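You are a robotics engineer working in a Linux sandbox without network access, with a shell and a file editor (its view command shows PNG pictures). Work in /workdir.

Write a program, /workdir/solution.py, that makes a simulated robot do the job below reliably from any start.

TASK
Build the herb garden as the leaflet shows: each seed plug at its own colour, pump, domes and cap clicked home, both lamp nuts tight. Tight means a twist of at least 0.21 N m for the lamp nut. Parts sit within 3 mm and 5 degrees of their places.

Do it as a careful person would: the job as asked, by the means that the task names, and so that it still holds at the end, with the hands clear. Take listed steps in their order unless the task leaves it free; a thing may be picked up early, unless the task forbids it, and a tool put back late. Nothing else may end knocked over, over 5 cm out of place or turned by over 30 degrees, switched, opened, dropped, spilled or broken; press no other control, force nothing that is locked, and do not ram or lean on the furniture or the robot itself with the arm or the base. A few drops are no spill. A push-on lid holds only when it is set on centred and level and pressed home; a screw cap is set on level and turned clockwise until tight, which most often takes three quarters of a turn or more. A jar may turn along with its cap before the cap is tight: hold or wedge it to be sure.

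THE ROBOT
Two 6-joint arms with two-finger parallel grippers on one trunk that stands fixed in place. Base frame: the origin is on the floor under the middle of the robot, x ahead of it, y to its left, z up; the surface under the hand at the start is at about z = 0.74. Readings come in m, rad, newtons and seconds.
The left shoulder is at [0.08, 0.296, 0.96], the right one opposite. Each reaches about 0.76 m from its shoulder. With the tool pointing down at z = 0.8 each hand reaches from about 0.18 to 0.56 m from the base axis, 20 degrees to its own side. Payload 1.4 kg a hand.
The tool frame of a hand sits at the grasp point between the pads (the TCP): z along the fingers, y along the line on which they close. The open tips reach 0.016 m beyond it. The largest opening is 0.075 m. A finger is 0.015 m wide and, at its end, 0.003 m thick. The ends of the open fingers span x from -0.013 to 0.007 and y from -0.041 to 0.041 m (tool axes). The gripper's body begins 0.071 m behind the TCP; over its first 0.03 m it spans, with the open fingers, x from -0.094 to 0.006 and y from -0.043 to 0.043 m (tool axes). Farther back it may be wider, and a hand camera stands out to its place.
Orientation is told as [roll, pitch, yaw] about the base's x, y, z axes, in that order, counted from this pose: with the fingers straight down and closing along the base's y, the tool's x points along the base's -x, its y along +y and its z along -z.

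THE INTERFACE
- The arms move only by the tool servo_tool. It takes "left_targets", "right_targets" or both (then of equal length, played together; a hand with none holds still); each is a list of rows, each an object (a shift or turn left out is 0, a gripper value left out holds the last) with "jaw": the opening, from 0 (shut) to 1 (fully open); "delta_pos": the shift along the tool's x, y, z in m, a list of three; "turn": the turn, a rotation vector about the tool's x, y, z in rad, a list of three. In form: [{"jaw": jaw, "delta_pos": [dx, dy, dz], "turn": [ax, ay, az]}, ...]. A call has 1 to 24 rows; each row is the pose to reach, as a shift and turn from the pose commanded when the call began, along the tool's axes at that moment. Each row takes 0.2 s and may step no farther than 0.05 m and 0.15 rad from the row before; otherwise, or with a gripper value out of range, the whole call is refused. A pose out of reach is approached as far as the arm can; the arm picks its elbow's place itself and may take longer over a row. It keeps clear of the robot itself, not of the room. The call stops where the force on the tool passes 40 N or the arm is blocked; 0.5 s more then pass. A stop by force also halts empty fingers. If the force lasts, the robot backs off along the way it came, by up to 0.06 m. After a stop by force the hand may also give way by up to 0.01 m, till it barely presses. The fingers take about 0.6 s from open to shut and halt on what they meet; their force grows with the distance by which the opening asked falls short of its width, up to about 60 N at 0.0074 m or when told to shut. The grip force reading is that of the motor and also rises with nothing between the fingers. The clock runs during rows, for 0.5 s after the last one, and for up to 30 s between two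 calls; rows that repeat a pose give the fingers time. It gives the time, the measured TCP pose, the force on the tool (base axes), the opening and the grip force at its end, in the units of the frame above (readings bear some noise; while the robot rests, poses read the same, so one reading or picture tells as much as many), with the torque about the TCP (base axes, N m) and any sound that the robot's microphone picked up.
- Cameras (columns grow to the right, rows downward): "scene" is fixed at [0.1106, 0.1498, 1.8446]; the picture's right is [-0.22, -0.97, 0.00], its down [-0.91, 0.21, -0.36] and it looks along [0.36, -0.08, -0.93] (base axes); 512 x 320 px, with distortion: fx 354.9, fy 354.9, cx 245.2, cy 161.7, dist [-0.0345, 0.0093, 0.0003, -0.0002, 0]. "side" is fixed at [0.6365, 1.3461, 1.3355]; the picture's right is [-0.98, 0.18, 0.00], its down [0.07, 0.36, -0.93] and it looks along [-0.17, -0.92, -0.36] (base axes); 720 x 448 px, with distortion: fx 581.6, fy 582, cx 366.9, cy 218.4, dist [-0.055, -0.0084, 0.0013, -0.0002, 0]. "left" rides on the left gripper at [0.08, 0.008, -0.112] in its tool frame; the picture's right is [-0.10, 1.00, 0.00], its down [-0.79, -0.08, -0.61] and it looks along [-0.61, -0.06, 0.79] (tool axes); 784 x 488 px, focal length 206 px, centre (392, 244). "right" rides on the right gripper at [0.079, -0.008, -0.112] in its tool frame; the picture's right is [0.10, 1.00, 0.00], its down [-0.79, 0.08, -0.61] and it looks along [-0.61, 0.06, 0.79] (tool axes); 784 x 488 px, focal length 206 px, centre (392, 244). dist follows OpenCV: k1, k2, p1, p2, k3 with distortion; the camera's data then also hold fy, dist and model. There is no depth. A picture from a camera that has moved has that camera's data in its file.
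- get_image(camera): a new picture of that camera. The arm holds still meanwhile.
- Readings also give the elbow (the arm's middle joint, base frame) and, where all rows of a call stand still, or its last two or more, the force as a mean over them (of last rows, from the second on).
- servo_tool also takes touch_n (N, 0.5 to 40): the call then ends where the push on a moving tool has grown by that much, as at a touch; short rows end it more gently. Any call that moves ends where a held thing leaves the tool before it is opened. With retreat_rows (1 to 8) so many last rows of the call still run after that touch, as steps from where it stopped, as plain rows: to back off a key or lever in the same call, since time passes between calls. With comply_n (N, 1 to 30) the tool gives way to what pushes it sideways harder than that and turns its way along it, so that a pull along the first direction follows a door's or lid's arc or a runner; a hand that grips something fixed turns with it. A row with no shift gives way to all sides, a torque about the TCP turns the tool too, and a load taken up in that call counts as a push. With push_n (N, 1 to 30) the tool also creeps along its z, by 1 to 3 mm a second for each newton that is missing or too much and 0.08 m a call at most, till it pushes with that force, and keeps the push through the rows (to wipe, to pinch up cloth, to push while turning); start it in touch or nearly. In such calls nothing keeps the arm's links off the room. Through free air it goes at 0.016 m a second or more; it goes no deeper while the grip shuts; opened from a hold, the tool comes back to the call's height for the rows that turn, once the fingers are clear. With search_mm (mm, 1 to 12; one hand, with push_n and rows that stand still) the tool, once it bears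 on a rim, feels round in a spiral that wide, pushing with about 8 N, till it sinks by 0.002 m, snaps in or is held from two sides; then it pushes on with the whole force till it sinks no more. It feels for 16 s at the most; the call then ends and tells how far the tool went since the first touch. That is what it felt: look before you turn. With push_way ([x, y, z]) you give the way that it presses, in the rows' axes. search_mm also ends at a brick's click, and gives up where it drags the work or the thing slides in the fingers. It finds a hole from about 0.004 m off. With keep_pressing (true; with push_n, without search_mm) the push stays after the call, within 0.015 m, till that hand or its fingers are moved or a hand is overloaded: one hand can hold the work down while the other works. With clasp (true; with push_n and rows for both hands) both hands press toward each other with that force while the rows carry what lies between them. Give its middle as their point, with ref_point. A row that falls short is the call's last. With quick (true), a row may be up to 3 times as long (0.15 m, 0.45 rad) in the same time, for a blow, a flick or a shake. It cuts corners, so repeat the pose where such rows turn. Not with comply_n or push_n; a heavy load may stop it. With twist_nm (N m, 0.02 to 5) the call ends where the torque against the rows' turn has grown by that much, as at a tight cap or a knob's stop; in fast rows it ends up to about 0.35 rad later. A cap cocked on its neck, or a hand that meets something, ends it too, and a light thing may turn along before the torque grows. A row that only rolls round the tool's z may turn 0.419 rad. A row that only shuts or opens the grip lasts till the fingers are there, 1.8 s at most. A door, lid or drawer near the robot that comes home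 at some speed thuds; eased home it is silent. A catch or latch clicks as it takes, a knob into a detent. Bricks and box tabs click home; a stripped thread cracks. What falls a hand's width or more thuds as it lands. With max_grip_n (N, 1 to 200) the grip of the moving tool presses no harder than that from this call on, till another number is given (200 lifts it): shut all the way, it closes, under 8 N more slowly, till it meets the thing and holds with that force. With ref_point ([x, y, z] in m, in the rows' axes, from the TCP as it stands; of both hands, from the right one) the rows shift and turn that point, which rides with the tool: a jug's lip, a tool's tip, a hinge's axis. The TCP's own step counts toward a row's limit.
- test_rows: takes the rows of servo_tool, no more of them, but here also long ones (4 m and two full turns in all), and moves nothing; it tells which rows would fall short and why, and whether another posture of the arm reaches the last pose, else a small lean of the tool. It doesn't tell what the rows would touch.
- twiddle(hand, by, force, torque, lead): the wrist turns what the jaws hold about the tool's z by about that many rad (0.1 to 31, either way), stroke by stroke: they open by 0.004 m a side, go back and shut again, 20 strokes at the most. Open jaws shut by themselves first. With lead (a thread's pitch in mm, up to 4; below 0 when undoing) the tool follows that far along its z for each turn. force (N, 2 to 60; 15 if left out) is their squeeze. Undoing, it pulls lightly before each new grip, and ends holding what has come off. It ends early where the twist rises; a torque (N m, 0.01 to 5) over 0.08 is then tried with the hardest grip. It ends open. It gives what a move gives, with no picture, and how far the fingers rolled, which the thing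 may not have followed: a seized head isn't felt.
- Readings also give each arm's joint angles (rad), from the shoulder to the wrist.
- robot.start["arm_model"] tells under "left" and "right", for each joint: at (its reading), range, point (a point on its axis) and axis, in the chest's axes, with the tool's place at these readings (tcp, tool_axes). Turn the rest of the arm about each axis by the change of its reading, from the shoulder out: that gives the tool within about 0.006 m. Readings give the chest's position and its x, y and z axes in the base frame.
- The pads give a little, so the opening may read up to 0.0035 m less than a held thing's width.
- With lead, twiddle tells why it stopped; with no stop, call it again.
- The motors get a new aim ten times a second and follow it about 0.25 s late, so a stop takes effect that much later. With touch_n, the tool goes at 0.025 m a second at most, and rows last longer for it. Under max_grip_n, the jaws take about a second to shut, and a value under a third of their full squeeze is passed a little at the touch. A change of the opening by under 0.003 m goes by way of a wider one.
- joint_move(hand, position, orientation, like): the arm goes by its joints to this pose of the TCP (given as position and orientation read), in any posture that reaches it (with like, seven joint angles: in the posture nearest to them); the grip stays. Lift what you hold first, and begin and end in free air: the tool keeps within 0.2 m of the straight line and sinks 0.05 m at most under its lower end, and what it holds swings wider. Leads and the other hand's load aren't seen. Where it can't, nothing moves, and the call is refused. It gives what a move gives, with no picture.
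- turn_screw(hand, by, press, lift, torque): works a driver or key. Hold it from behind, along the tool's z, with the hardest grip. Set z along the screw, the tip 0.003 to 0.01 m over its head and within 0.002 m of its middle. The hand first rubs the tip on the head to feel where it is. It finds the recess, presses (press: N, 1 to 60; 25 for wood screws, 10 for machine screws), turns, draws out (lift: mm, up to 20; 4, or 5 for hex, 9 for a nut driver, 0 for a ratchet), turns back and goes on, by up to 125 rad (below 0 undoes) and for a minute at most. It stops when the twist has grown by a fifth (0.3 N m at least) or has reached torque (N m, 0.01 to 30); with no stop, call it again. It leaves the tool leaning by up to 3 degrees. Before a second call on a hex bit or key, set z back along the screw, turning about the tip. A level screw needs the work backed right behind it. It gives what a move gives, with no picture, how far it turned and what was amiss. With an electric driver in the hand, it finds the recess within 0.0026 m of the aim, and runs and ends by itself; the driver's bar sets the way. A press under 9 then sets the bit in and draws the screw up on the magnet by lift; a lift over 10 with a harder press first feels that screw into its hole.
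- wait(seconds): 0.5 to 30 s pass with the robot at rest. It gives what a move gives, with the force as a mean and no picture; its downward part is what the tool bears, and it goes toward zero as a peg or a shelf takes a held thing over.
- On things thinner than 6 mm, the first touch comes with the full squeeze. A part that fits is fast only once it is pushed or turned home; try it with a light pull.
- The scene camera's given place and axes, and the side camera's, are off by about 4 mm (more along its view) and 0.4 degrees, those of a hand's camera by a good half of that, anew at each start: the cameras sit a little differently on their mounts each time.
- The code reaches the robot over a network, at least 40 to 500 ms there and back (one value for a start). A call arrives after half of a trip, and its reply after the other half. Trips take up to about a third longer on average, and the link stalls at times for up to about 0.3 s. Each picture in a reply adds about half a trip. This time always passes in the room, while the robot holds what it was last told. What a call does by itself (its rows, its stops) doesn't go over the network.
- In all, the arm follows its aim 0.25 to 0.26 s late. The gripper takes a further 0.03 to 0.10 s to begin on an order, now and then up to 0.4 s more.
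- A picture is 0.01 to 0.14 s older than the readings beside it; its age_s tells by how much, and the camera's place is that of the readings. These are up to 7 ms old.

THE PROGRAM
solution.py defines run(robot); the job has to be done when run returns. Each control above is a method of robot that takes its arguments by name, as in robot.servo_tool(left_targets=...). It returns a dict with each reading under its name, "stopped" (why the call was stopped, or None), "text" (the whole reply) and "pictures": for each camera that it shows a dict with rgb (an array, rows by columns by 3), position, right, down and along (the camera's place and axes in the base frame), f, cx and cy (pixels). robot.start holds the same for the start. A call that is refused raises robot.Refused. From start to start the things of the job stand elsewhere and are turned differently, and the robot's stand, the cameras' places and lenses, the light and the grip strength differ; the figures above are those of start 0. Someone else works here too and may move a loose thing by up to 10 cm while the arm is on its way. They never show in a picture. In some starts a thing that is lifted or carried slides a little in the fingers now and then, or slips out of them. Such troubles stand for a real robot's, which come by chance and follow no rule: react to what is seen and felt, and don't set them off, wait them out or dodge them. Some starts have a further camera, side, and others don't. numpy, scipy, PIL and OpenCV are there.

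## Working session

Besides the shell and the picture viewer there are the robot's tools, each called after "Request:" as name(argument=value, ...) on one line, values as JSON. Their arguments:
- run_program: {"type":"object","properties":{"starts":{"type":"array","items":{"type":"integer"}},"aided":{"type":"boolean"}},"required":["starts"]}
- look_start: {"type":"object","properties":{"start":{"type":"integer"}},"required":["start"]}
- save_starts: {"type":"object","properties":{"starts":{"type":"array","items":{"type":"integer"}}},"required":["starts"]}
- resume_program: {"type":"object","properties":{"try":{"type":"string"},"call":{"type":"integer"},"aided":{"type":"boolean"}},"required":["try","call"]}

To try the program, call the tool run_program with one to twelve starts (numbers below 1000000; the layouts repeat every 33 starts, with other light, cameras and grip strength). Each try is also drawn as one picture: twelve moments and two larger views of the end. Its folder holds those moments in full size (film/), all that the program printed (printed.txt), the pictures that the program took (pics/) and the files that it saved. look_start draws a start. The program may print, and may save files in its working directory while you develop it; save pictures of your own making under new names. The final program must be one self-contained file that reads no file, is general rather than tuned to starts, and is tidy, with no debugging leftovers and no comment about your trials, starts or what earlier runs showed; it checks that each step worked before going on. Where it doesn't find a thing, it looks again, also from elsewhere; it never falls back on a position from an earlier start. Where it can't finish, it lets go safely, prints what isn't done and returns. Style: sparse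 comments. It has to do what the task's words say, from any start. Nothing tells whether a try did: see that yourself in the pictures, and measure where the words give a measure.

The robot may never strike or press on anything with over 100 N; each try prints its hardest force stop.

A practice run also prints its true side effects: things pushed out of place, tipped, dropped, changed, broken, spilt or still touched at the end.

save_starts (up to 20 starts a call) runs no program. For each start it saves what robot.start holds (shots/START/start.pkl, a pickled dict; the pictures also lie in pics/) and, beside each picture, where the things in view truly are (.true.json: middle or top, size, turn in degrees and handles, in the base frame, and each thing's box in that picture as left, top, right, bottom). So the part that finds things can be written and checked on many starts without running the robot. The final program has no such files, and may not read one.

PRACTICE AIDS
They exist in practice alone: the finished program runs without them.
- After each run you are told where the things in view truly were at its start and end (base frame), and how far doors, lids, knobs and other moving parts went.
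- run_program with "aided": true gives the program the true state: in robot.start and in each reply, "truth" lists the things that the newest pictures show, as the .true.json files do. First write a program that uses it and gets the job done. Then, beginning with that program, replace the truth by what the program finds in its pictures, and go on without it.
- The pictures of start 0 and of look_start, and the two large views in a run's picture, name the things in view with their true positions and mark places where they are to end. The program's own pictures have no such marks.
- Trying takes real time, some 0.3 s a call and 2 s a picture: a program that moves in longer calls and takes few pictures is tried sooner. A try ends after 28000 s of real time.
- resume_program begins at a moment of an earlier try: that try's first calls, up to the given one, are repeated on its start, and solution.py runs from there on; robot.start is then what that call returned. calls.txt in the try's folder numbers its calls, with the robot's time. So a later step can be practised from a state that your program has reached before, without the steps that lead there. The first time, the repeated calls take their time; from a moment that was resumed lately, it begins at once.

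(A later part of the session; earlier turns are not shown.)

```bash
cd /workdir && cat src/06_calib.py src/07_world.py
```

```text
# ---------------------------------------------------------------- calibration

def calibrate_mount(views):
    """Places a camera on its hand by the gripper's outline, which all its pictures share."""
    view = copy.copy(views[-1])
    view.rgb = np.mean([v.rgb for v in views], axis=0).astype(np.uint8)
    return min(observe(view, view.posture.T, view.posture.jacobian(), hand(view.width), []).support for _ in range(2))


def balance_colours(views):
    """Scales a camera's colours so that the table's wood looks as it should."""
    table = np.array(list(itertools.product(np.linspace(0.33, 0.75, 20), np.linspace(-0.55, 0.55, 50), [TABLE])))
    seen = []
    for view in views:
        pixels = view.pixels(carry(inv(view.T), table))
        columns, rows = pixels[view.contains(pixels)].astype(int).T
        seen.extend(view.rgb[rows, columns])
    seen = np.float32(seen)
    views[0].arm.balance = np.float32(WOOD / np.median(seen[seen[:, 0] > 1.4 * seen[:, 2]], axis=0))


def features(view):
    """Rays and descriptors of spots, found on the picture as projected onto three fixed planes."""
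    sift = cv2.SIFT_create(900, contrastThreshold=0.012, enable_precise_upscale=True)
    grey = cv2.cvtColor(view.rgb, cv2.COLOR_RGB2GRAY)
    plane = np.array([[270, 0, 400], [0, 270, 400], [0, 0, 1.0]])
    rows, columns = np.indices(grey.shape)
    found = []
    for pitch in (0, 50 * DEG, 90 * DEG):
        to_camera = view.T[:3, :3].T @ ry(-pitch) @ DOWN @ inv(plane)
        H = inv(view.lens @ to_camera)
        free = ~view.hidden & (H[2, 0] * columns + H[2, 1] * rows + H[2, 2] > 0)
        image = cv2.warpPerspective(grey, H, (800, 800))
        mask = cv2.erode(cv2.warpPerspective(free.astype(np.uint8), H, (800, 800)), np.ones((9, 9), np.uint8))
        spots = list({spot.pt: spot for spot in sift.detect(image, mask) if spot.size < 12}.values())
        for spot in spots:
            spot.angle = 0
        spots, codes = sift.compute(image, spots)
        if len(spots) < 3:
            found.append(None)
            continue
        rays = unit(np.array([(*spot.pt, 1) for spot in spots]) @ to_camera.T)
        found.append((rays, np.sqrt(codes / codes.sum(1, keepdims=True))))
    return found


def matched_rays(first, second):
    pairs = [np.zeros((0, 6))]
    for a, b in zip(first, second):
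        if a and b:
            gap = 2 - 2 * a[1] @ b[1].T
            best, two = gap.argmin(1), np.partition(gap, 1, axis=1)
            good = (two[:, 0] < np.minimum(0.55 * two[:, 1], 0.12)) & (gap.argmin(0)[best] == np.arange(len(best)))
            pairs.append(np.c_[a[0][good], b[0][best[good]]])
    return np.vstack(pairs)


def calibrate(belief, views):
    """Finds the arms' errors for which the rays to matched spots meet. Returns where they meet."""
    found = [features(view) for view in views]
    pairs = [(i, j, matched_rays(found[i], found[j])) for i, j in itertools.combinations(range(len(views)), 2)]
    pairs = [pair for pair in pairs if len(pair[2]) >= 10]
    total = np.zeros(belief.size)
    for tolerance in np.r_[np.geomspace(0.06, 0.0015, 14), [0.0015] * 4]:
        poses = [view.T for view in views]
        information, pull, points = np.zeros((6 * len(views),) * 2), np.zeros(6 * len(views)), []
        for i, j, rays in pairs:
            A, B = poses[i], poses[j]
            a, b, base = rays[:, :3] @ A[:3, :3].T, rays[:, 3:] @ B[:3, :3].T, B[:3, 3] - A[:3, 3]
            across_a, across_b = cross(base, a), cross(base, b)
            scale = np.sqrt(((across_a ** 2).sum(1) + (across_b ** 2).sum(1)) / 2)[:, None]
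            miss = (across_a * b).sum(1, keepdims=True) / scale
            by_base = (cross(a, b) - miss * (cross(a, across_a) + cross(b, across_b)) / (2 * scale)) / scale
            by_twist = np.c_[by_base, cross(b, across_a) / scale + cross(B[:3, 3], by_base)]
            J, at = np.c_[-by_twist, by_twist], np.r_[6 * i:6 * i + 6, 6 * j:6 * j + 6]
            weighted = J / (0.003 * (1 + (miss / (2 * tolerance)) ** 2)) ** 2
            information[np.ix_(at, at)] += weighted.T @ J
            pull[at] -= weighted.T @ miss[:, 0]
            normal = cross(a, b)
            sure = (np.abs(miss[:, 0]) < 0.002) & (norm(normal, axis=1) > 0.2)
            points.extend((A[:3, 3] + a * ((across_b * normal).sum(1) / (normal ** 2).sum(1))[:, None])[sure])
        J = np.vstack([view.jacobian() for view in views])
        step = belief.gain(J, information)[0] @ (pull + information @ J @ total) - total
        belief.shift(step)
        total += step
    belief.update(J, information, 0 * pull)
    return np.reshape(points, (-1, 3))
# ---------------------------------------------------------------- finding things

def tint(rgb):
    total = rgb[..., 0] + rgb[..., 1] + rgb[..., 2] + 20
    return np.log(total), (rgb[..., 0] - rgb[..., 1]) / total, (rgb[..., 1] - rgb[..., 2]) / total


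def resemblance(rgb, colour):
    """1 where the colours agree and about 0 for the table's wood."""
    seen, wanted, wood = tint(rgb), tint(np.float32(colour)), tint(np.float32(WOOD))
    hue = (seen[1] - wanted[1]) ** 2 + (seen[2] - wanted[2]) ** 2
    gap = (wood[1] - wanted[1]) ** 2 + (wood[2] - wanted[2]) ** 2
    return np.exp(-hue / np.maximum(0.32 * gap, 0.006) - (seen[0] - wanted[0]) ** 2 / 0.32)


def hollows(view):
    light = tint(np.float32(view.rgb))[0]
    return np.clip(4 * (cv2.blur(light, (31, 31)) - light), 0, 1)


def glints(view):
    blue = cv2.GaussianBlur(np.log(np.float32(view.rgb[..., 2]) + 20), (0, 0), 1)
    return np.clip(2 * cv2.morphologyEx(blue, cv2.MORPH_TOPHAT, np.ones((13, 13), np.uint8)), 0, 1)


class Slices:
    """Level maps of the table, each the mean of what the views show at one height."""

    def __init__(self, views, bounds, cell, screens=()):
        self.views, self.corner, self.cell, self.screens = views, bounds[0], cell, screens
        self.size = tuple(int(n) for n in (bounds[1] - bounds[0]) / cell)

    def at(self, height, cue):
        total, count = np.zeros((2, *self.size[::-1]), np.float32)
        for view in self.views:
            C, eye = inv(view.T) @ pose((*self.corner, height)), view.T[:3, 3]
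            H = view.lens @ (C[:3, (0, 1, 3)] * (self.cell, self.cell, 1))
            warp = functools.partial(cv2.warpPerspective, M=H, dsize=self.size,
                                     flags=cv2.INTER_LINEAR | cv2.WARP_INVERSE_MAP)
            seen = warp(np.uint8(~view.hidden))
            seen &= np.add.outer(H[2, 1] * np.arange(self.size[1]), H[2, 0] * np.arange(self.size[0])) > -H[2, 2]
            for T, shape in self.screens:
                corners = carry(T, shape.corners)
                if height + 5 * MM < corners[:, 2].max() < eye[2] - 0.02:
                    stretch = (eye[2] - height) / (eye[2] - np.maximum(corners[:, 2:], height))
                    shadow = (eye[:2] + (corners[:, :2] - eye[:2]) * stretch - self.corner) / self.cell
                    cv2.fillConvexPoly(seen, cv2.convexHull(np.int32(shadow.round())), 0)
            total += seen * (warp(cue(view)) if callable(cue) else resemblance(warp(view.rgb) * view.arm.balance, cue))
            count += seen
        return total / (count + 1)

    def candidates(self, kind, rest, floor):
        """Poses at which a part's marks stand out, the likeliest first."""
        shape = SHAPES[kind]
        if kind == 'rack':
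            marks = [(0.019, hollows, [Solid(WOOD, pocket) for pocket in shape.solids[0].pockets])]
        elif kind == 'tank':
            marks = [(0.069, WHITE, [Solid(WHITE, shape.solids[0].body)])]
        elif kind == 'stand':
            marks = [(level, glints, shape.solids) for level in (0.157, 0.172)]
        else:
            level = LEVELS[kind] * MM if tilt_of(rest) < 0.1 else carry(rest, shape.centre)[2]
            marks = [(level, colour, [s for s in shape.solids if s.colour == colour])
                     for colour in dict.fromkeys(s.colour for s in shape.solids)]
        period = SYMMETRY.get(kind, 1) if abs(rest[2, 2]) > 0.99 else 360
        yaws = np.arange(0, period * DEG, 2 * self.cell / shape.radius)
        half = int((shape.radius + 0.015) / self.cell)
        y, x = np.mgrid[-half:half + 1, -half:half + 1] * self.cell
        scores = np.zeros((len(yaws), *self.size[::-1]), np.float32)
        for level, cue, solids in marks:
            points = carry(inv(rest), np.c_[x.ravel(), y.ravel(), np.full(x.size, level)])
            inside = Shape(*solids).distance(points).reshape(x.shape) < 0
            if inside.any():
                gap = self.cell * (cv2.distanceTransform(np.uint8(~inside), cv2.DIST_L2, 5) - 0.5)
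                around = (gap > 3 * MM) & (gap < 14 * MM)
                picture = self.at(floor + level, cue)
                kernel = np.float32(inside / inside.sum() - around / around.sum())
                for score, yaw in zip(scores, yaws):
                    turned = cv2.warpAffine(kernel, cv2.getRotationMatrix2D((half, half), -yaw / DEG, 1), kernel.shape)
                    score += cv2.filter2D(picture, -1, turned)
        best = scores.max(0)
        while best.max() > 0.1:
            row, column = np.unravel_index(best.argmax(), best.shape)
            place = self.corner + np.array([column, row]) * self.cell
            dbg2(kind, place, best.max())
            yield pose((*place, floor), rz(yaws[scores[:, row, column].argmax()])) @ rest
            cv2.circle(best, (int(column), int(row)), int(0.022 / self.cell), 0, -1)


LEVELS = {'bar': 15.8, 'deck': 4.6, 'basket': 37, 'dome': 24, 'cap': 15, 'nut': 10, 'pump': 24,
          **dict.fromkeys(HERBS, 54)}


def best_views(views, T, shape, others, number):
    def amount(view):
        return Outline(view, T, shape, view.robot() + others).weight.sum() if view.shows(T, shape) else 0
    return sorted(views, key=amount)[:-number - 1:-1]


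def likeness(views, T, shape, others, solids=None):
    """How well the views show a shape's own colours where it would be seen."""
    corners = np.vstack([s.body.corners for s in solids or shape.solids])
    points = carry(T, corners.min(0) + np.ptp(corners, axis=0) * (0.5 + 0.45 * np.tanh(DRAWS[:120, :3])))
    marks = [0]
    for view in views:
        eye, pixels = view.T[:3, 3], view.pixels(carry(inv(view.T), points))
        _, colour, owner = cast([Posed(T, shape)] + view.robot() + others, eye, unit(points - eye))
        seen = (owner == 0) & view.contains(pixels)
        marks.extend(np.nan_to_num(resemblance(view.colours(pixels[None])[0], colour)[seen], nan=0.8))
    return np.mean(marks)


class Thing(Frame):
    def __init__(self, belief, kind, T, sigma, parent=None):
        super().__init__(belief, T, sigma, parent)
        self.kind, self.shape = kind, SHAPES[kind]

    @property
    def middle(self):
        return carry(self.T, self.shape.centre)


class World:
    """The things on the table, as far as they are known."""

    def __init__(self, belief, views):
        self.belief = belief
        self.things, self.changed = [], False
        slices = Slices(views, np.array([(0.1, -0.9), (1.1, 0.9)]), 5 * MM)
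        wood = np.argwhere(cv2.medianBlur(slices.at(TABLE, WOOD), 5) > 0.6)[:, ::-1]
        self.bounds = slices.corner + slices.cell * np.percentile(wood, (0.3, 99.7), axis=0)
        slab = box(*(self.bounds[1] - self.bounds[0]) / MM, -30, -15)
        self.backdrop = Posed(pose((*self.bounds.mean(0), TABLE)), Shape(Solid(WOOD, slab)))

    def all(self, *kinds):
        return [thing for thing in self.things if thing.kind in kinds]

    def scene(self, *without):
        return [Posed(thing.T, thing.shape) for thing in self.things if thing not in without] + [self.backdrop]

    def missing(self, kind):
        return COUNTS.get(kind, 1) - len(self.all(kind))

    def observe(self, view, thing):
        return observe(view, thing.T, thing.jacobian(), thing.shape, self.scene(thing))

    def track(self, view, thing):
        """Measures a thing in a view, and seeks it close by if it is not quite where it was."""
        match = self.observe(view, thing)
        if match.support < 0.55 and match.amount > 10:
            others, shape = self.scene(thing), thing.shape
            A = adjoint(inv(thing.T) @ pose(thing.middle))
            sigmas = [doubt((s, s, 0.5), (0.3, 0.3, min(20, 0.06 * s / shape.radius))) for s in (3, 8)]
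            sigmas += [doubt(s, min(12, 0.1 * s / shape.radius)) for s in (2, 4)]
            found = max((fit([view], thing.T, shape, A * sigma ** 2 @ A.T, others) for sigma in sigmas),
                        key=lambda found: found.support - 5 * abs((found.T - thing.T)[2, 3]))
            dbg('    sought', thing.kind, '%.2f %.2f' % (match.support, found.support), difference(thing.T, found.T) / doubt(1, 1))
            if found.support > max(0.55, match.support + 0.15):
                step = difference(thing.T, found.T)
                thing.nudge(step)
                thing.loosen(np.repeat(norm(step.reshape(2, 3), axis=1), 3))
                match = self.observe(view, thing)
        return match

    def add(self, kind, T, views):
        thing = Thing(self.belief, kind, T, doubt(2, (1, 1, 4 * (kind in SYMMETRY))))
        for view in best_views(views, T, thing.shape, self.scene(), 10 if thing.shape.radius > 0.1 else 4):
            self.observe(view, thing)
        self.things.append(thing)
        return thing

    def floor_under(self, point, *without):
        return max(TABLE, point[2] - cast(self.scene(*without), point, -EZ[None])[0][0])

    def ground(self, thing, floor):
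        """Takes in that a part rests on a level floor."""
        T = levelled(thing.kind, thing.T)
        T = raised(T, floor - carry(T, thing.shape.corners)[:, 2].min())
        thing.loosen(np.r_[0, 0, 0.5, 1 / thing.shape.levers[:2], 0] * MM)
        return thing.pin(T, doubt((FREE, FREE, 0.2), (0.05, 0.05, FREE)), pose(thing.middle))

    def judge(self, kind, T, views):
        """Refines a candidate and tells how well it explains the views."""
        shape, others = SHAPES[kind], self.scene()
        if shape.radius < 0.1:
            T = raised(T, self.floor_under(carry(T, shape.centre)) - carry(T, shape.corners)[:, 2].min())
        views = best_views(views, T, shape, others, 5)
        A = adjoint(inv(T) @ pose(carry(T, shape.centre)))
        turn = (0.3, 0.3, 0.3 / shape.radius)
        if kind not in SYMMETRY and abs(T[2, 2]) > 0.99:
            turn = 0
        for shift in (9, 3) if shape.radius > 0.1 else (3,):
            match = fit(views, T, shape, A * doubt((shift, shift, 1 if self.things else 6), turn) ** 2 @ A.T, others)
            T = match.T
        alike = likeness(views, T, shape, others) * (kind not in HERBS or self.herb_at(views, T) == kind)
        dbg2('   ', kind, match.T[:3, 3], 'support %.2f alike %.2f amount %d' % (match.support, alike, match.amount))
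        return match.support * alike * match.amount / (match.amount + 3 + 2500 * shape.radius ** 2), match.T

    def has_room(self, T, shape):
        points = carry(T, shape.centre + 0.7 * (shape.points - shape.centre))
        for thing in self.things:
            local = carry(inv(thing.T), points)
            behind = (local[:, 0] > 0) & (np.abs(local[:, 1]) < thing.shape.high[1] + 0.01)
            if (behind if thing.kind == 'leaflet' else thing.shape.distance(local) < 0).mean() > 0.15:
                return False
        return True

    def detect(self, views, kinds, least=0.33, rests=((False, 0),)):
        """Adds the missing things of these kinds that the views show, upright or tipped, at heights over the table."""
        screens = [Posed(t.T, t.shape) for t in self.all('tank', 'leaflet')]
        judged = []
        for kind, (tipped, height) in itertools.product(filter(self.missing, kinds), rests):
            shape, wanted = SHAPES[kind], self.missing(kind)
            slices = Slices(views, self.bounds, (5 if shape.radius > 0.14 else 2.5) * MM, screens * (height == 0))
            for R in TIPPED.get(kind, []) if tipped else [np.eye(3)]:
                free = (T for T in slices.candidates(kind, resting(kind, R), TABLE + height) if self.has_room(T, shape))
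                for T in itertools.islice(free, wanted + (4 if kind in SMALL else 12)):
                    if sum(score > 0.52 and k == kind for score, _, k in judged) >= wanted:
                        break
                    judged.append((*self.judge(kind, T, views), kind))
        for score, T, kind in sorted(judged, key=lambda entry: -entry[0]):
            shape = SHAPES[kind]
            if score > least and self.missing(kind) and self.has_room(T, shape):
                if kind == 'tank':
                    T = T @ pose(R=rz(np.pi * (T[0, 1] < 0)))
                    T = T @ pose(R=rz(np.pi * (likeness(views, T, shape, [], shape.solids[-1:]) < 0.2)))
                thing = self.add(kind, T, views)
                self.ground(thing, TABLE if shape.radius > 0.1 else self.floor_under(thing.middle, thing))
                dbg('found', kind, T[:3, 3], '%.2f' % score, round(tilt_of(T) / DEG))

    def herb_at(self, views, T, *without):
        """The herb whose colour the head of a plug shows best."""
        return max(HERBS, key=lambda herb: likeness(views, T, SHAPES[herb], self.scene(*without), SHAPES[herb].solids[1:]))

    def find_leaflet(self, views, spots):
        """The leaflet is the leaning plane that holds most of the spots high over the table."""
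        shape = SHAPES['leaflet']
        spots = spots[(np.abs(spots - (0.85, 0, 0.9)) < (0.2, 0.45, 0.07)).all(1)]
        feet = [(spots @ rz(yaw)) - np.outer(spots[:, 2] - TABLE, EX * 150 / 260) for yaw in np.arange(-20, 21) * DEG]
        k = np.argmin([np.median(np.abs(f[:, 0] - np.median(f[:, 0]))) for f in feet])
        x = np.median(feet[k][:, 0])
        y = np.percentile(feet[k][np.abs(feet[k][:, 0] - x) < 0.01, 1], (1, 99)).mean()
        T = pose(R=rz((k - 20) * DEG)) @ pose((x, y, TABLE))
        match = max((fit(views, T @ pose(EY * y), shape, np.diag(doubt((4, 10, 0), (0, 0, 1)) ** 2), self.scene())
                     for y in (-0.04, -0.02, 0, 0.02, 0.04)), key=lambda match: match.support)
        dbg('leaflet', T[:3, 3], difference(T, match.T), match.support)
        self.things.append(Thing(self.belief, 'leaflet', match.T, 0))

    def survey(self, views, spots=None):
        for kind in ('bar', 'deck', 'tank'):
            self.detect(views, [kind])
        if self.missing('leaflet'):
            self.find_leaflet(views, spots)
        self.detect(views, ['rack'])
        if self.missing('holder'):
            self.detect(views, ['stand'], 0.45)
        for stand in self.all('stand'):
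            self.things.remove(stand)
            self.things.append(Thing(self.belief, 'holder', np.eye(4), 0, stand))
            self.things.extend(Thing(self.belief, 'post', pose(at), doubt(0.4, (0.5, 0.5, 2)), stand) for at in STORED)
        self.detect(views, SMALL, 0.42)
        self.detect(views, SMALL, 0.42, [(False, 0), (True, 0)])
        self.detect(views, SMALL, 0.27, list(itertools.product((False, True), (0, 0.012, 0.07))))

    def lose(self, thing):
        self.things, self.changed = [other for other in self.things if other is not thing], True

    def review(self, views):
        """Checks that the things are still where they were, and seeks those that are not."""
        for thing in self.all('tank', 'deck', 'bar', *SMALL):
            if not thing.parent:
                best = best_views(views, thing.T, thing.shape, self.scene(thing), 3)
                matches = [match for match in (self.track(view, thing) for view in best) if match.amount > 10]
                laden = any(other.parent is thing for other in self.things)
                if matches and np.median([match.support for match in matches]) < SEEN and not laden:
                    dbg('gone', thing.kind)
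                    self.lose(thing)
        self.survey(views)
        self.changed = False
```

```bash
cd /workdir && cat src/08_arm.py src/09_motion.py
```

```text
# ---------------------------------------------------------------- arms

class Mishap(Exception):
    """A step did not go as it should."""


class Arm:
    """One arm: what it was told, what it reads and where its hand truly is."""

    FRICTION = np.array([8.5, 8, 6.5, 7.5, 13, 13]) / 1000
    STIFFNESS = np.array([80, 80, 80, 10, 10, 10])

    def __init__(self, robot, belief, side):
        self.side, self.sign = side, SIDES[side]
        self.model = ArmModel(belief, side)
        self.posture = self.held = None
        self.balance = np.ones(3, np.float32)
        self.drag = np.array([self.FRICTION, self.FRICTION])
        self.aim = self.command = self.angles(robot.start)
        self.read(robot.start)
        picture = robot.get_image(camera=side)['pictures'][side]
        lens = pose(picture['position'], rot(rotvec(np.c_[picture['right'], picture['down'], picture['along']])))
        self.camera = Frame(belief, inv(shoulder(side) @ forward(self.aim)) @ lens, doubt((1.6, 2, 3), 0.22), self)

    def mirrored(self, q):
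        """The left arm's joint angles, turned into this arm's."""
        return np.array(q) * (self.sign, 1, 1, 1, self.sign, self.sign)

    def angles(self, reply):
        """The joint readings, made finer by the tool's position, which is told with more digits."""
        q = reply[self.side + '_joint angles']
        q = self.mirrored([-q[0], q[1], q[3], q[4], q[5] - np.pi / 2, q[6]])
        miss = reply[self.side + '_position'] - (shoulder(self.side) @ forward(q))[:3, 3]
        return q + 0.3 * np.linalg.pinv(levers(q)[:3]) @ miss

    def read(self, reply):
        q = self.angles(reply)
        self.width = reply[self.side + '_width']
        if not self.posture or (q != self.posture.q).any():
            drive = np.clip((self.aim - q) / (0.5 * self.friction(q, 1)), -1, 1)
            drive[4] = np.clip(drive[4] - self.model.weight(q)[4] / 0.06, -1, 1)
            self.posture = Posture(self.model, q, drive, self.posture)
            self.q = q - self.model.backlash.value * drive

    @property
    def T(self):
        return self.posture.T

    def jacobian(self):
        return self.posture.jacobian()

    def levers(self, point):
        return levers(self.posture.angles, carry(inv(self.T), point))

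    def predict(self, q):
        return self.model.base.T @ forward(q + self.model.error(q) + self.posture.value)

    def reach(self, T, margin=0.07):
        """Rough joint angles for a pose of the hand, or None."""
        true = inverse(inv(self.model.base.T) @ T)
        if true is not None and joint_margin(true - self.model.offset.value) >= margin:
            return true - self.model.offset.value
        return None

    def solve(self, T):
        q = self.reach(T, 0)
        if q is None:
            raise Mishap('a pose is out of reach')
        true = q + self.model.offset.value - self.posture.value
        for _ in range(4):
            q = true - self.model.error(q)
        return q

    def line(self, T, step=0.012, turn=0.08):
        """Joint angles along the straight way to a pose."""
        start = self.T
        twist = difference(start, T)
        count = int(max(norm(twist[:3]) / step, norm(twist[3:]) / turn)) + 1
        return [self.solve(start @ small(twist * (k + 1) / count)) for k in range(count)]

    def friction(self, q, way):
        """How far each joint stays behind its aim when it goes one way or the other."""
        return way * (np.where(way > 0, *self.drag) + 0.1 * np.abs(self.model.weight(q)) / self.STIFFNESS)

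    def learn(self, way):
        """Corrects the friction by where the joints stopped."""
        excess = np.clip(way * (self.aim - self.q - self.friction(self.q, way)), -0.012, 0.012)
        self.drag = np.clip(self.drag + 0.25 * excess * [way > 0, way < 0], 0, 0.022)

    def lead(self, way):
        """Aims that run ahead of a way by as much as friction holds each joint back."""
        strain, aims = (self.aim - self.q) / self.friction(self.q, 1), []
        for before, q in zip([self.q] + way, way):
            strain = np.clip(0.4 * np.clip(strain, -1, 1) + (q - before) / 0.002, -1, 1)
            aims.append(q + self.friction(q, strain))
        return aims

    def bearing(self, q):
        """What has to be added to an aim to bear the load."""
        return WEIGHTS.get(self.held and self.held.kind, 0) * levers(q)[2] / self.STIFFNESS

    def pushing(self, q, force, point):
        """The aim at which the arm, held at q, pushes down through a point of the room."""
        give = -force * levers(q + self.model.offset.value, carry(inv(self.predict(q)), point))[2] / self.STIFFNESS
        return q + give + self.friction(q, np.clip(give / 0.02, -1, 1)) * (0, 1, 1, 0, 0, 0)


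def rows_needed(start, end, shift, turn):
    for count in itertools.count(max(1, int(np.abs(end - start).max() / turn / 2))):
        poses = [forward(q) for q in np.linspace(start, end, count + 1)]
        steps = np.array([difference(a, b) for a, b in zip(poses, poses[1:])])
        if norm(steps[:, :3], axis=1).max() <= shift and norm(steps[:, 3:], axis=1).max() <= turn:
            return count


def sweep(*corners):
    """Joint angles from the first corner through the others, a row apart and slower toward the end."""
    way = [q for a, b in zip(corners, corners[1:]) for q in np.linspace(a, b, rows_needed(a, b, 0.035, 0.12), False)]
    return way[1:] + [way[-1] + share * (corners[-1] - way[-1]) for share in (0.65, 0.93, 1)]


def settling(way):
    """Rows to stand still after a way: a nearly stretched arm is slow to come to rest."""
    delay = 7 / (np.array(way)[::-1, 2] - STRAIGHT)
    return max(1, int((np.abs(delay - delay[0]) - np.arange(len(way))).max()) - 1)


class Body:
    """Both arms and the calls that drive them."""

    def __init__(self, robot):
        self.robot = robot
        self.belief, self.sounds = Belief(), ''
        self.arms = self.left, self.right = [Arm(robot, self.belief, side) for side in SIDES]

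    def play(self, ways, width=None, **options):
        """Sends the arms through their aims, side by side, and returns the last reply."""
        jaw = {} if width is None else {'jaw': float(np.clip(width / OPEN, 0, 1))}
        ways = {arm: [q + arm.bearing(q) for q in way] for arm, way in ways.items()}
        rows = [np.array([arm.command for arm in ways])]
        for k in range(max(map(len, ways.values()))):
            aims = np.clip([way[min(k, len(way) - 1)] for way in ways.values()], JOINT_LOW - 0.03, JOINT_HIGH + 0.03)
            count = max(rows_needed(a, b, 0.049, 0.148) for a, b in zip(rows[-1], aims))
            rows.extend(np.linspace(rows[-1], aims, count + 1)[1:])
        for first in range(1, len(rows), 24):
            part = dict(zip(ways, np.swapaxes(rows[first:first + 24], 0, 1)))
            for arm, aims in part.items():
                steps = [difference(forward(arm.command), forward(q)).round(7).tolist() for q in aims]
                options[arm.side + '_targets'] = [dict(delta_pos=step[:3], turn=step[3:], **jaw) for step in steps]
            reply = self.robot.servo_tool(**options)
            for arm, aims in part.items():
                arm.command = arm.angles(reply) if reply['stopped'] else aims[-1]
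                arm.aim = arm.command - arm.bearing(arm.command)
            for arm in self.arms:
                arm.read(reply)
            self.sounds += reply['text'].partition('heard:')[2]
            dbg_reply(reply)
            if reply['stopped']:
                break
        return reply

    def picture(self, arm):
        return View(arm, self.robot.get_image(camera=arm.side)['pictures'][arm.side])
# ---------------------------------------------------------------- moving and looking

HOME = (0.45, 0.0, 1.35, 1.45, 0, 0)
SURVEY = [(0.0, 0.12, 1.27, 1.48, 0.0, 0.0), (0.68, 0.47, 1.07, 1.46, -0.28, -0.9), (0.4, 0.7, 0.72, 1.36, -0.12, -0.9),
          (-0.15, 0.7, 0.72, 1.36, -0.22, 0.41), (-0.71, 0.72, 0.73, 1.21, 0.25, -0.4),
          (-0.61, 0.41, 1.23, 1.4, 0.1, 0.9), (0.06, 0.16, 1.54, 1.06, 0.0, 0.0)]
VARIANTS = [(0, 0, 0, 0, 0, 0), (0.12, -0.1, 0.12, -0.1, 0, 0.4), (0.22, 0.04, -0.06, -0.15, 0, -0.4)]
ROOMY = 0.03


def clearance(balls, things, floor=TABLE):
    """The least gap between each set of balls and the things or the table."""
    points, radii = balls[..., :3].reshape(-1, 3), balls[..., 3].ravel()
    bottoms = points[:, 2] - radii
    gaps = np.minimum(bottoms - floor, ROOMY)
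    for thing in things:
        T, shape = thing.T, thing.shape
        corners = carry(T, shape.corners)
        low, high = corners.min(0), corners.max(0)
        near = np.flatnonzero(bottoms < high[2] + ROOMY)
        for k in (1, 0):
            near = near[np.abs(points[near, k] - (low[k] + high[k]) / 2) < (high[k] - low[k]) / 2 + radii[near] + ROOMY]
        if len(near):
            gaps[near] = np.minimum(gaps[near], shape.distance(carry(inv(T), points[near])) - radii[near])
    return gaps.reshape(balls.shape[:-1]).min(-1)


def arm_balls(arm, q, width):
    T, points, _ = linkage(q + arm.model.offset.value)
    balls = hand_balls(round(width, 3))
    centres = np.vstack([carry(T, balls[:, :3]), np.linspace(points[3], points[2], 7)])
    return np.c_[carry(arm.model.base.T, centres), np.r_[balls[:, 3], 0.05, [0.04] * 6]]


def shape_balls(T, shape):
    return np.c_[carry(T, shape.points), np.zeros(len(shape.points))]


class Mover(Body):
    """Moves the arms clear of the things and keeps track of these."""

    world = None

    def tour(self, variant=0):
        """Pictures from all over the table; each variant looks from somewhere else."""
        views, twist = [], np.array(VARIANTS[variant])
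        tops = [carry(t.T, t.shape.corners)[:, 2].max() for t in self.world.all('post')] if self.world else []
        height = 0.07 * (max(tops, default=0) > TABLE + 0.19)
        for stops in zip(SURVEY, SURVEY[:1] + SURVEY[-2:0:-1] + SURVEY[-1:]):
            goals = {arm: lifted(arm.mirrored(q + twist), height) for arm, q in zip(self.arms, stops)}
            self.follow({arm: sweep(arm.q, q) for arm, q in goals.items()})
            views.extend(self.picture(arm) for arm in self.arms)
        return views

    def survey(self):
        """Calibrates the arms and finds the things."""
        views = self.tour()
        for arm in self.arms:
            own = [view for view in views if view.arm is arm]
            balance_colours(own)
            calibrate_mount(own)
        spots = calibrate(self.belief, views)
        self.world = World(self.belief, views)
        self.world.survey(views, spots)
        if any(map(self.world.missing, KINDS)):
            self.world.survey(views + self.tour(1), spots)

    def resurvey(self, *wanted):
        """Finds out what has moved, and looks from elsewhere too while a wanted thing is missing."""
        self.withdraw(self.arms)
        views = []
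        for variant in range(len(VARIANTS)):
            views = views[-14:] + self.tour(variant)
            self.world.review(views)
            dbg_tour(self, views)
            if not any(map(self.world.missing, wanted)):
                break

    def obstacles(self, *without):
        return [thing for thing in self.world.things if thing not in without]

    def gaps(self, arm, way, width):
        balls = np.array([arm_balls(arm, q, width) for q in way])
        if arm.held:
            load = [shape_balls(arm.predict(q) @ arm.held.local, arm.held.shape) for q in way]
            balls = np.concatenate([balls, load], axis=1)
        travel = np.r_[0, np.cumsum(norm(np.diff(balls[..., :3], axis=0), axis=2).mean(1))]
        return clearance(balls, self.obstacles(arm.held)), travel

    def route(self, arm, goal, width):
        """The lowest way to a posture that keeps clear of everything."""
        def escapes(q):
            for inward, rise in itertools.product((0, 0.05, 0.1), (0, 0.04, 0.09, 0.15, 0.22)):
                yield rise + 8 * inward, [q] + [lifted(q, 0.01, inward)] * (inward > 0) + [lifted(q, rise, inward)] * (rise > 0)

        tried = []
        for (_, out), (_, back) in sorted(itertools.product(escapes(arm.q), escapes(goal)), key=lambda p: p[0][0] + p[1][0]):
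            way = sweep(*out, *back[::-1])
            fine = [arm.q] + [q for a, b in zip([arm.q] + way, way) for q in ((a + b) / 2, b)]
            gaps, travel = self.gaps(arm, fine, max(width, arm.width))
            needed = np.minimum(gaps[0] + 0.15 * travel, gaps[-1] + 0.15 * (travel[-1] - travel)) - MM
            tried.append(((gaps - np.minimum(needed, 0.025)).min(), way))
            slack, way = max(tried, key=lambda entry: entry[0])
            if slack >= -0.004 * (len(tried) // 25):
                dbg_route(slack, len(tried))
                return way
            if len(tried) == 99:
                break
        raise Mishap('there is no free way for the arm')

    def follow(self, ways, width=None, **options):
        aims = {arm: arm.lead(way) for arm, way in ways.items()}
        rest = max(settling([arm.q] + way) for arm, way in ways.items())
        if self.play({arm: way + way[-1:] * rest for arm, way in aims.items()}, width, **options)['stopped']:
            raise Mishap('a move was stopped')

    def withdraw(self, arms):
        ways = {arm: self.route(arm, arm.mirrored(HOME), 0) for arm in arms
                if np.abs(arm.q - arm.mirrored(HOME)).max() > 0.1}
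        if ways:
            self.follow(ways)

    def go(self, goals, width=None):
        """Moves arms to postures; an arm with no goal gets out of the way first."""
        self.withdraw([arm for arm in self.arms if arm not in goals])
        self.follow({arm: self.route(arm, q, width or 0) for arm, q in goals.items()}, width)

    def glide(self, goals, step=0.012, **options):
        """Moves hands straight to poses."""
        self.follow({arm: arm.line(T, step) for arm, T in goals.items()}, **options)

    def rise(self, arms, height):
        """Lifts hands straight up, or as nearly so as they can."""
        ways = {}
        for arm in arms:
            try:
                ways[arm] = arm.line(raised(arm.T, height))
            except Mishap:
                ways[arm] = [lifted(arm.q, share * height) for share in (0.25, 0.5, 0.75, 1)]
        self.follow(ways)

    def jaws(self, arms, width, rows=2, **options):
        """Opens or shuts grippers on slack arms."""
        self.play({arm: [arm.q] * rows for arm in arms}, width, **options)

    def trim(self, goals, points, turning):
        """Takes out small level errors at a point of each hand with the wrist, which sticks least."""
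        rows, ways = {}, {}
        for arm, T in goals.items():
            now, point, count = arm.T, carry(inv(arm.T), points[arm]), 2 + turning
            miss = np.r_[(carry(T, point) - carry(now, point))[:2], rotvec(T[:3, :3] @ now[:3, :3].T)[2]]
            step = np.zeros(6)
            step[3:3 + count] = np.linalg.solve(levers(arm.posture.angles, point)[[0, 1, 5][:count], 3:3 + count],
                                                miss[:count])
            way = ways[arm] = np.sign(step) * (np.abs(step) > 0.0015)
            slack, friction = arm.q + np.clip(arm.aim - arm.q, -0.002, 0.002) * (way == 0), arm.friction(arm.q, way)
            run_up, aim = slack - friction - 0.012 * way, slack + step + friction
            rows[arm] = [run_up, run_up, aim - 0.01 * way, aim, aim]
            dbg_trim(arm, step)
        if self.play(rows)['stopped']:
            raise Mishap('a move was stopped')
        for arm, way in ways.items():
            arm.learn(way)

    def look(self, arm, *things):
        """Takes a picture and corrects the belief by it. Tells how well each given thing showed."""
        view, world = self.picture(arm), self.world
        eye = view.T[:3, 3]
        marks = [t for t in self.obstacles(*things) if t.kind != 'leaflet' and view.shows(t.T, t.shape)]
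        marks = sorted(marks, key=lambda t: norm(t.middle - eye) - t.shape.radius)[:4]
        matches = [world.observe(view, mark) for mark in marks] + [world.track(view, thing) for thing in things]
        for mark, match in zip(marks, matches):
            world.changed |= mark.kind in SMALL and not mark.parent and match.amount > 30 and match.support < 0.3
        dbg_view(self, view, things, matches, marks)
        return matches[len(marks):]
```

```bash
cd /workdir && cat src/10_grasps.py src/11_hands.py
```

```text
# ---------------------------------------------------------------- choosing grasps

Grip = namedtuple('Grip', 'widths tips force')
Hold = namedtuple('Hold', 'cost arm lean azimuth width G')


def all_round(width):
    return dict.fromkeys(range(0, 360, 15), width)


# A part's width (mm) at each turn of the hand about it, the height of the fingertips on it, and the squeeze.
GRIPS = {'basket': Grip(all_round(33), 41.5, 20), 'dome': Grip(all_round(39.8), 12, 45),
         'cap': Grip(all_round(35.6), 4.5, 50), 'nut': Grip(all_round(30.4), 3, 25),
         'deck': Grip(all_round(26.6), 8, 50), 'pump': Grip({0: 31.7, 90: 39.7, 180: 31.7, 270: 39.7}, 11, 55),
         'post': Grip(dict.fromkeys((0, 90, 180, 270), 15.8), 122, 50), 'bar': Grip({0: 48, 180: 48}, 3, 30),
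         'tank': Grip({90: 37, 270: 37}, 55, 35), **dict.fromkeys(HERBS, Grip(all_round(24), 48.5, 20))}
LEANS = (0, 10, 20, 30, 40, 50, 57)
STEEP_LEANS = (-45, -38, 63, 70)
SPARE = 0.014
PAD = np.array([0.5, 0, 10]) * MM


@functools.lru_cache(maxsize=None)
def grasp_pose(kind, lean, azimuth):
    """The hand's pose in a part's axes."""
    tips = max(6.1 * np.sin(lean * DEG), -4.2 * np.sin(lean * DEG)) + 6 * max(np.cos(lean * DEG), 0)
    return pose(EZ * (GRIPS[kind].tips + tips) * MM, rz(azimuth * DEG) @ ry(-lean * DEG) @ DOWN) @ pose(-PAD)


def hover_height(kind):
    return max(0.03, SHAPES[kind].high[2] - GRIPS[kind].tips * MM + 0.012)


def awkwardness(q, T, gap):
    lean = 180 - tilt_of(T) / DEG
    return (abs(lean - 10) / 15 + (q[5] / 1.2) ** 2 + 2 * abs(q[4]) + 6 * max(0, 0.75 - q[2])
            + 6 * max(0, 0.2 - joint_margin(q)) + 500 * max(0, 0.008 - gap))


def matching(kind, picks, puts):
    """The cheapest pair of holds that are one and the same grip on a part."""
    period = SYMMETRY.get(kind, 1)
    cheapest = {(hold.arm, hold.lean, hold.azimuth % period): hold for hold in reversed(puts)}
    pairs = [(pick, cheapest.get((pick.arm, pick.lean, pick.azimuth % period))) for pick in picks]
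    return min(((pick.cost + put.cost, pick, put) for pick, put in pairs if put), key=lambda p: p[0], default=None)


class Planner(Mover):
    """Decides how to hold a part, and where to set it down between two grips."""

    def rate(self, arm, poses, width, rise, things, margin=0.07):
        """The cost of each pose of the hand; infinite where it can't come down there from above."""
        costs, usable = np.full(len(poses), np.inf), []
        for k, T in enumerate(poses):
            above = arm.reach(raised(T, rise), margin)
            q = None if above is None else arm.reach(T, margin)
            if q is not None:
                usable.append((k, above, arm_balls(arm, q, width)))
        if usable:
            balls = np.array([entry[2] for entry in usable])
            for (k, above, _), gap in zip(usable, clearance(balls, things, TABLE - MM)):
                if gap > 1.5 * MM:
                    costs[k] = awkwardness(above, poses[k], gap)
        return costs

    def holds(self, thing, T, leans=LEANS, arms=None, at=(0, 0, 0), rise=0, without=()):
        """The ways to hold a part that lies at this pose, the best first."""
        kind, found = thing.kind, []
        widths, things = GRIPS[kind].widths, self.obstacles(thing, *without)
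        for arm, width in itertools.product(arms or self.arms, set(widths.values())):
            grips = [(lean, azimuth, pose(at) @ grasp_pose(kind, lean, azimuth))
                     for lean in leans for azimuth in widths if widths[azimuth] == width]
            grips = [grip for grip in grips if abs(T[2] @ grip[2][:, 1]) < 0.3 and T[2] @ grip[2][:, 2] < -0.3]
            costs = self.rate(arm, [T @ G for _, _, G in grips], width * MM + SPARE, max(rise, hover_height(kind)), things)
            found += [Hold(cost + 10 * abs(T[2] @ G[:, 1]), arm, lean, azimuth, width * MM, G)
                      for cost, (lean, azimuth, G) in zip(costs, grips) if cost < np.inf]
        return sorted(found, key=lambda hold: hold.cost)

    def any_holds(self, thing, T):
        return self.holds(thing, T, LEANS + STEEP_LEANS + tuple(range(80, 315, 10) if tilt_of(T) > 0.5 else ()))

    def spots(self, thing, arms, reserved):
        """Free places for a part, the handiest first."""
        world = self.world
        if thing.kind == 'deck':
            yield carry(world.all('tank')[0].T, EZ * SHAPES['tank'].high[2])
            return
        low, high = world.bounds
        places = np.array(list(itertools.product(*map(np.arange, low + 0.04, high - 0.04, (0.01, 0.01)), [TABLE])))
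        bar = world.all('bar')[0]
        if thing.kind != 'nut' and not bar.parent:
            places = np.vstack([places, carry(bar.T, np.linspace((-0.12, 0, 0.0158), (0.12, 0, 0.0158), 25))])
        room = np.full(len(places), 1.0)
        for other in self.obstacles(thing) + reserved:
            outside = np.abs(carry(inv(other.T), places) - other.shape.centre) - (other.shape.high - other.shape.centre)
            level = np.maximum(outside, 0) * norm(other.T[:2, :3], axis=0)
            room = np.minimum(room, norm(level, axis=1) + (other is bar) * (places[:, 2] > TABLE + 0.01))
        cost = 2 * norm(places - thing.middle, axis=1) + 50 * np.maximum(0, 0.065 - room)
        for arm in arms:
            cost += 10 * np.maximum(0, np.abs(norm(places[:, :2] - shoulder(arm.side)[:2, 3], axis=1) - 0.37) - 0.07)
        cost[room < 0.032] = np.inf
        while cost.min() < np.inf:
            place = places[cost.argmin()]
            cost[norm(places - place, axis=1) < 0.04] = np.inf
            yield place

    def plan(self, thing, puts, reserved=None):
        """The hold with which to pick a part up, and the pose in between, unless that hold is one of the puts."""
        kind, picks = thing.kind, self.any_holds(thing, thing.T)
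        if not picks:
            raise Mishap(f'the {kind} cannot be gripped where it is')
        direct = matching(kind, picks, puts)
        if direct:
            return direct[1], None
        arms, options = {hold.arm for hold in picks[:1] + puts[:1]}, []
        rests = [np.eye(3)] + [thing.T[:3, :3]] * int(tilt_of(thing.T) > 0.5)
        for place in itertools.islice(self.spots(thing, arms, reserved or []), 25):
            onward = puts
            for R in rests:
                period = SYMMETRY.get(kind, 1) if R[2, 2] > 0.9 else 360
                for yaw in range(0, period, 30):
                    T = pose(place) @ resting(kind, rz(yaw * DEG) @ R)
                    there = self.any_holds(thing, T)
                    first, second = matching(kind, picks, there), matching(kind, there, onward or there)
                    if first and second:
                        options.append((first[0] + second[0] + 0.3 * len(options), first[1], T))
                if options:
                    break
                onward = there
            if len(options) >= 3:
                break
        if not options:
            raise Mishap(f'there is no place to set the {kind} down')
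        return min(options, key=lambda option: option[0])[1:]
# ---------------------------------------------------------------- picking and placing

Aim = namedtuple('Aim', 'point mark turn')
# A rim on which a part can catch: its height over the seat, the play there and how far past it is past (mm).
Gate = namedtuple('Gate', 'height play bite', defaults=[2.5])
HOPS = np.array([(0, 0), (0, 0), (1, 0), (-1, 0), (0, 1), (0, -1), (2, 0), (-2, 0), (0, 0), (1, 1), (-1, -1),
                 (1, -1), (-1, 1), (3, 0), (-3, 0)])
CLEAR = 7 * MM


class Seat(Frame):
    """Where a part ends, what it passes on its way in, how hard it is pushed and how far the hand may lean."""

    def __init__(self, anchor, place, gates, lean, forces=()):
        self.parent, self.local = anchor, pose(np.array(place) * MM)
        self.gates, self.forces = gates, forces
        self.overhead = gates[0].height * MM + 0.018
        self.leans = [angle for angle in LEANS + STEEP_LEANS if abs(angle) <= lean]

    def bears(self, thing):
        off = inv(self.T) @ thing.T
        dbg('  in seat', off[:3, 3] / MM, off[:2, 2] / DEG)
        return (norm(carry(off, thing.shape.centre) - thing.shape.centre) < 3.2 * MM
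                and tilt_of(off) < (2.5 if thing.kind == 'deck' else 5) * DEG)


class Handler(Planner):
    """Picks parts up, sets them down and fits them."""

    def confirm(self, arm, *things):
        for thing, match in zip(things, self.look(arm, *things)):
            if match.amount > 10 and match.support < SEEN:
                self.world.changed = True
                raise Mishap(f'the {thing.kind} is not where it should be')

    def approach(self, goals, level=1.5 * MM, upright=1.8 * MM, step=0.012):
        """Brings hands straight to poses, and tries again till they are near enough."""
        self.glide(goals, step)
        bias = dict.fromkeys(goals, 0)
        for _ in range(5):
            misses = {arm: T[:3, 3] - arm.T[:3, 3] for arm, T in goals.items()}
            dbg('  approach', *[m / MM for m in misses.values()])
            far = [arm for arm, miss in misses.items() if abs(miss[2]) > upright or norm(miss) > 0.009]
            near = [arm for arm, miss in misses.items() if norm(miss[:2]) > level]
            if far:
                bias.update({arm: np.clip(bias[arm] + 0.5 * misses[arm][2], -0.005, 0.005) for arm in far})
                self.follow({arm: [arm.solve(raised(goals[arm], bias[arm] + rise)) for rise in (0.009, 0.01, 0.004, 0)]
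                             for arm in far})
            elif near:
                self.trim({arm: goals[arm] for arm in near}, {arm: arm.T[:3, 3] for arm in near}, False)
            else:
                return

    def grasp(self, thing, *holds):
        """Closes one hand or both on a part."""
        def goals(rise):
            return {hold.arm: raised(thing.T @ hold.G, rise) for hold in holds}

        rise, width = hover_height(thing.kind), holds[0].width
        arms = list(goals(0))
        self.go({arm: arm.solve(T) for arm, T in goals(rise).items()}, width + SPARE)
        thing.loosen(doubt((0.5, 0.5, 0), 0), np.eye(4))
        for arm in arms:
            self.confirm(arm, thing)
        if max(norm((T - arm.T)[:2, 3]) for arm, T in goals(rise).items()) > 4.5 * MM:
            self.approach(goals(rise), 4.5 * MM, 6 * MM)
        self.approach(goals(0), *(3 * MM, 3 * MM) * (len(holds) > 1))
        self.jaws(arms, 0, max_grip_n=GRIPS[thing.kind].force)
        dbg('gripped', thing.kind, [(arm.width - width) / MM for arm in arms])
        if any(abs(arm.width - width + MM) > 4 * MM for arm in arms):
            self.jaws(arms, width + SPARE)
            raise Mishap(f'the fingers did not close on the {thing.kind}')

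    def sunken(self, thing):
        """How far a part stands below the top of what is close around it."""
        balls = shape_balls(thing.T, thing.shape)
        tops = [carry(other.T, other.shape.corners)[:, 2].max() for other in self.obstacles(thing)
                if other.kind != 'leaflet' and clearance(balls, [other], 0) < 2 * MM]
        return max(tops + [TABLE]) - balls[:, 2].min()

    def pick(self, thing, hold):
        arm = hold.arm
        dbg('pick', thing.kind, arm.side, 'lean', hold.lean, 'cost %.1f' % hold.cost, thing.T[:3, 3])
        self.grasp(thing, hold)
        slid = difference(inv(thing.T) @ arm.T, hold.G) * (1, 0, 1, 0, 1, 0)
        thing.parent, thing.local, arm.held = arm, small(slid) @ inv(hold.G), thing
        thing.forget(0)
        thing.loosen(doubt((1.2, 0.4, 1.2), (0.7, 1.2, 1)), arm.T)
        self.rise([arm], max(0.03, self.sunken(thing) + 0.012))
        self.confirm(arm, thing)
        dbg('  in hand', difference(hold.G, inv(thing.local)) / doubt(1, 1))

    def unsettle(self, arm):
        """Allows for a held part having shifted between the pads."""
        arm.held.loosen(doubt((0.8, 0.1, 0.8), (0.2, 0.8, 0.2)), arm.T)

    def release(self, arm, *others):
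        thing, arm.held = arm.held, None
        thing.attach(None)
        thing.loosen(doubt(1.5, 1.5 * min(1, 0.04 / thing.shape.radius)))
        self.jaws([arm], arm.width + SPARE)
        self.rise([arm], hover_height(thing.kind))
        self.confirm(arm, *others, thing)

    def best_spin(self, arm, T, rise):
        """Of the turns that leave a held part alike, the one that suits the arm best at this pose."""
        thing = arm.held
        spins = [pose(R=rz(angle * DEG)) for angle in range(0, 360, SYMMETRY.get(thing.kind, 10))]
        poses = [T @ spin @ inv(thing.local) for spin in spins]
        costs = self.rate(arm, poses, arm.width + SPARE - 3 * MM, rise - 5 * MM, self.obstacles(thing), 0.02)
        costs += [20 * abs(hand_pose[2, 1]) for hand_pose in poses]
        if costs.min() == np.inf:
            raise Mishap(f'the {thing.kind} cannot be brought there in this grip')
        return spins[costs.argmin()]

    def set_down(self, arm, T):
        thing = arm.held
        T = T @ self.best_spin(arm, raised(T, 3 * MM), 0.03)
        dbg('set down', thing.kind, T[:3, 3])
        self.go({arm: arm.solve(raised(T, 0.025) @ inv(thing.local))})
        self.unsettle(arm)
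        self.confirm(arm, thing)
        self.approach({arm: T @ inv(thing.local)}, 6 * MM, 1.8 * MM)
        self.release(arm)
        self.world.ground(thing, carry(T, thing.shape.corners)[:, 2].min())

    def line_up(self, sight, play, hop=(0, 0)):
        """Puts held points where lowering the shoulders alone will bring them to their marks."""
        seen = tight = play < 1.2 * MM
        for attempt in range(30):
            aims, goals, worst = sight(seen), {}, 0
            for arm, (point, mark, turn) in aims.items():
                sinking, away = arm.levers(point)[:3, 1], unit((mark - arm.camera.T[:3, 3]) * (1, 1, 0))
                miss = mark - point - sinking * (mark - point)[2] / sinking[2]
                miss += 1.3 * play * (hop[0] * away + hop[1] * cross(EZ, away))
                goals[arm] = pose(point + miss, rz(turn)) @ pose(-point) @ arm.T
                worst = max(worst, norm(miss) + abs(turn) * arm.held.shape.high[0])
                dbg('  line up', 'seen' * seen, miss[:2] / MM, 'turn %.2f tilt' % (turn / DEG), arm.held.T[2, :2] / DEG, 'height %.1f' % ((point - mark)[2] / MM))
            near = bool(worst < play * (1 + 0.05 * attempt))
            if near and (seen or not tight):
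                return aims
            seen = near
            if not near and min((point - mark)[2] for point, mark, _ in aims.values()) < 2 * MM:
                self.dip(aims, -CLEAR)
            elif not near:
                self.trim(goals, {arm: aim.point for arm, aim in aims.items()}, any(aim.turn for aim in aims.values()))
        raise Mishap('a part cannot be lined up with its place')

    def dip(self, aims, depth):
        """Moves the shoulders till the held points should be this far under their marks. Tells how far they are."""
        ways, points = {}, {arm: carry(inv(arm.T), aim.point) for arm, aim in aims.items()}
        for arm, (point, mark, _) in aims.items():
            step = np.eye(6)[1] * (mark[2] - depth - point[2]) / arm.levers(point)[2, 1]
            ways[arm] = list(np.linspace(arm.q, arm.q + step, 4)[1:])
        self.follow(ways)
        return min(aim.mark[2] - carry(arm.T, points[arm])[2] for arm, aim in aims.items())

    def enter(self, sight, gate):
        """Lowers a held part past a rim; when it lands on the rim, lifts it and tries anew close by."""
        for hop in HOPS:
            aims = self.line_up(sight, gate.play * MM, hop)
            for _ in range(2):
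                sunk = self.dip(sight(False), (gate.bite + 5) * MM)
                dbg('  sunk %.1f' % (sunk / MM))
                if sunk > gate.bite * MM:
                    return
            self.dip(sight(False), -CLEAR)
            for arm in aims:
                self.unsettle(arm)
            sight(gate.play >= 1.2)
        raise Mishap('a part does not go into its place')

    def present(self, arm, seat):
        """Brings a held part over its seat. Returns how to get the hand's pose at a height there, and a sighting."""
        def over(height):
            return raised(seat.T @ spin, height) @ inv(thing.local)

        def sight(anew, height=0):
            if anew:
                self.confirm(arm, seat.parent, thing)
            turn = wrap(yaw_of(seat.T @ spin) - yaw_of(thing.T)) * (thing.kind in SYMMETRY)
            return {arm: Aim(thing.T[:3, 3], carry(seat.T, EZ * height), turn)}

        thing = arm.held
        spin = self.best_spin(arm, raised(seat.T, 3 * MM), seat.overhead)
        self.go({arm: arm.solve(over(seat.overhead))})
        self.unsettle(arm)
        sight(True)
        return over, sight

    def press(self, arm, T, seat):
        """Goes straight to a pose and pushes down there, harder each time till it clicks."""
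        for force in seat.forces:
            way = arm.line(T, 0.004)
            pushes = [arm.pushing(way[-1], force * share, seat.T[:3, 3]) for share in (0.25, 0.5, 0.75, 1, 1)]
            self.play({arm: arm.lead(way) + pushes})
            dbg('  pressed', force, difference(T, arm.T) / doubt(1, 1), self.sounds)
            if 'snap' in self.sounds:
                break

    def insert(self, arm, seat):
        thing = arm.held
        over, sight = self.present(arm, seat)
        self.sounds = ''
        for gate in seat.gates:
            self.approach({arm: over(gate.height * MM + CLEAR)}, 9 * MM, 4 * MM, 0.006)
            self.enter(functools.partial(sight, height=gate.height * MM), gate)
        if seat.forces:
            self.press(arm, over(0), seat)
        else:
            self.glide({arm: over(MM)}, 0.004)
        self.world.all('tank')[0].loosen(doubt((0.7, 0.7, 0), (0, 0, 0.2)))
        dbg('  down', (thing.T - seat.T)[:3, 3] / MM)
        if thing.kind == 'deck':
            self.unsettle(arm)
            sight(True)
            if not seat.bears(thing):
                raise Mishap('the deck does not lie flat in the tank')
        self.release(arm, seat.parent)
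        if not seat.bears(thing):
            dbg('NOT SEATED')
```

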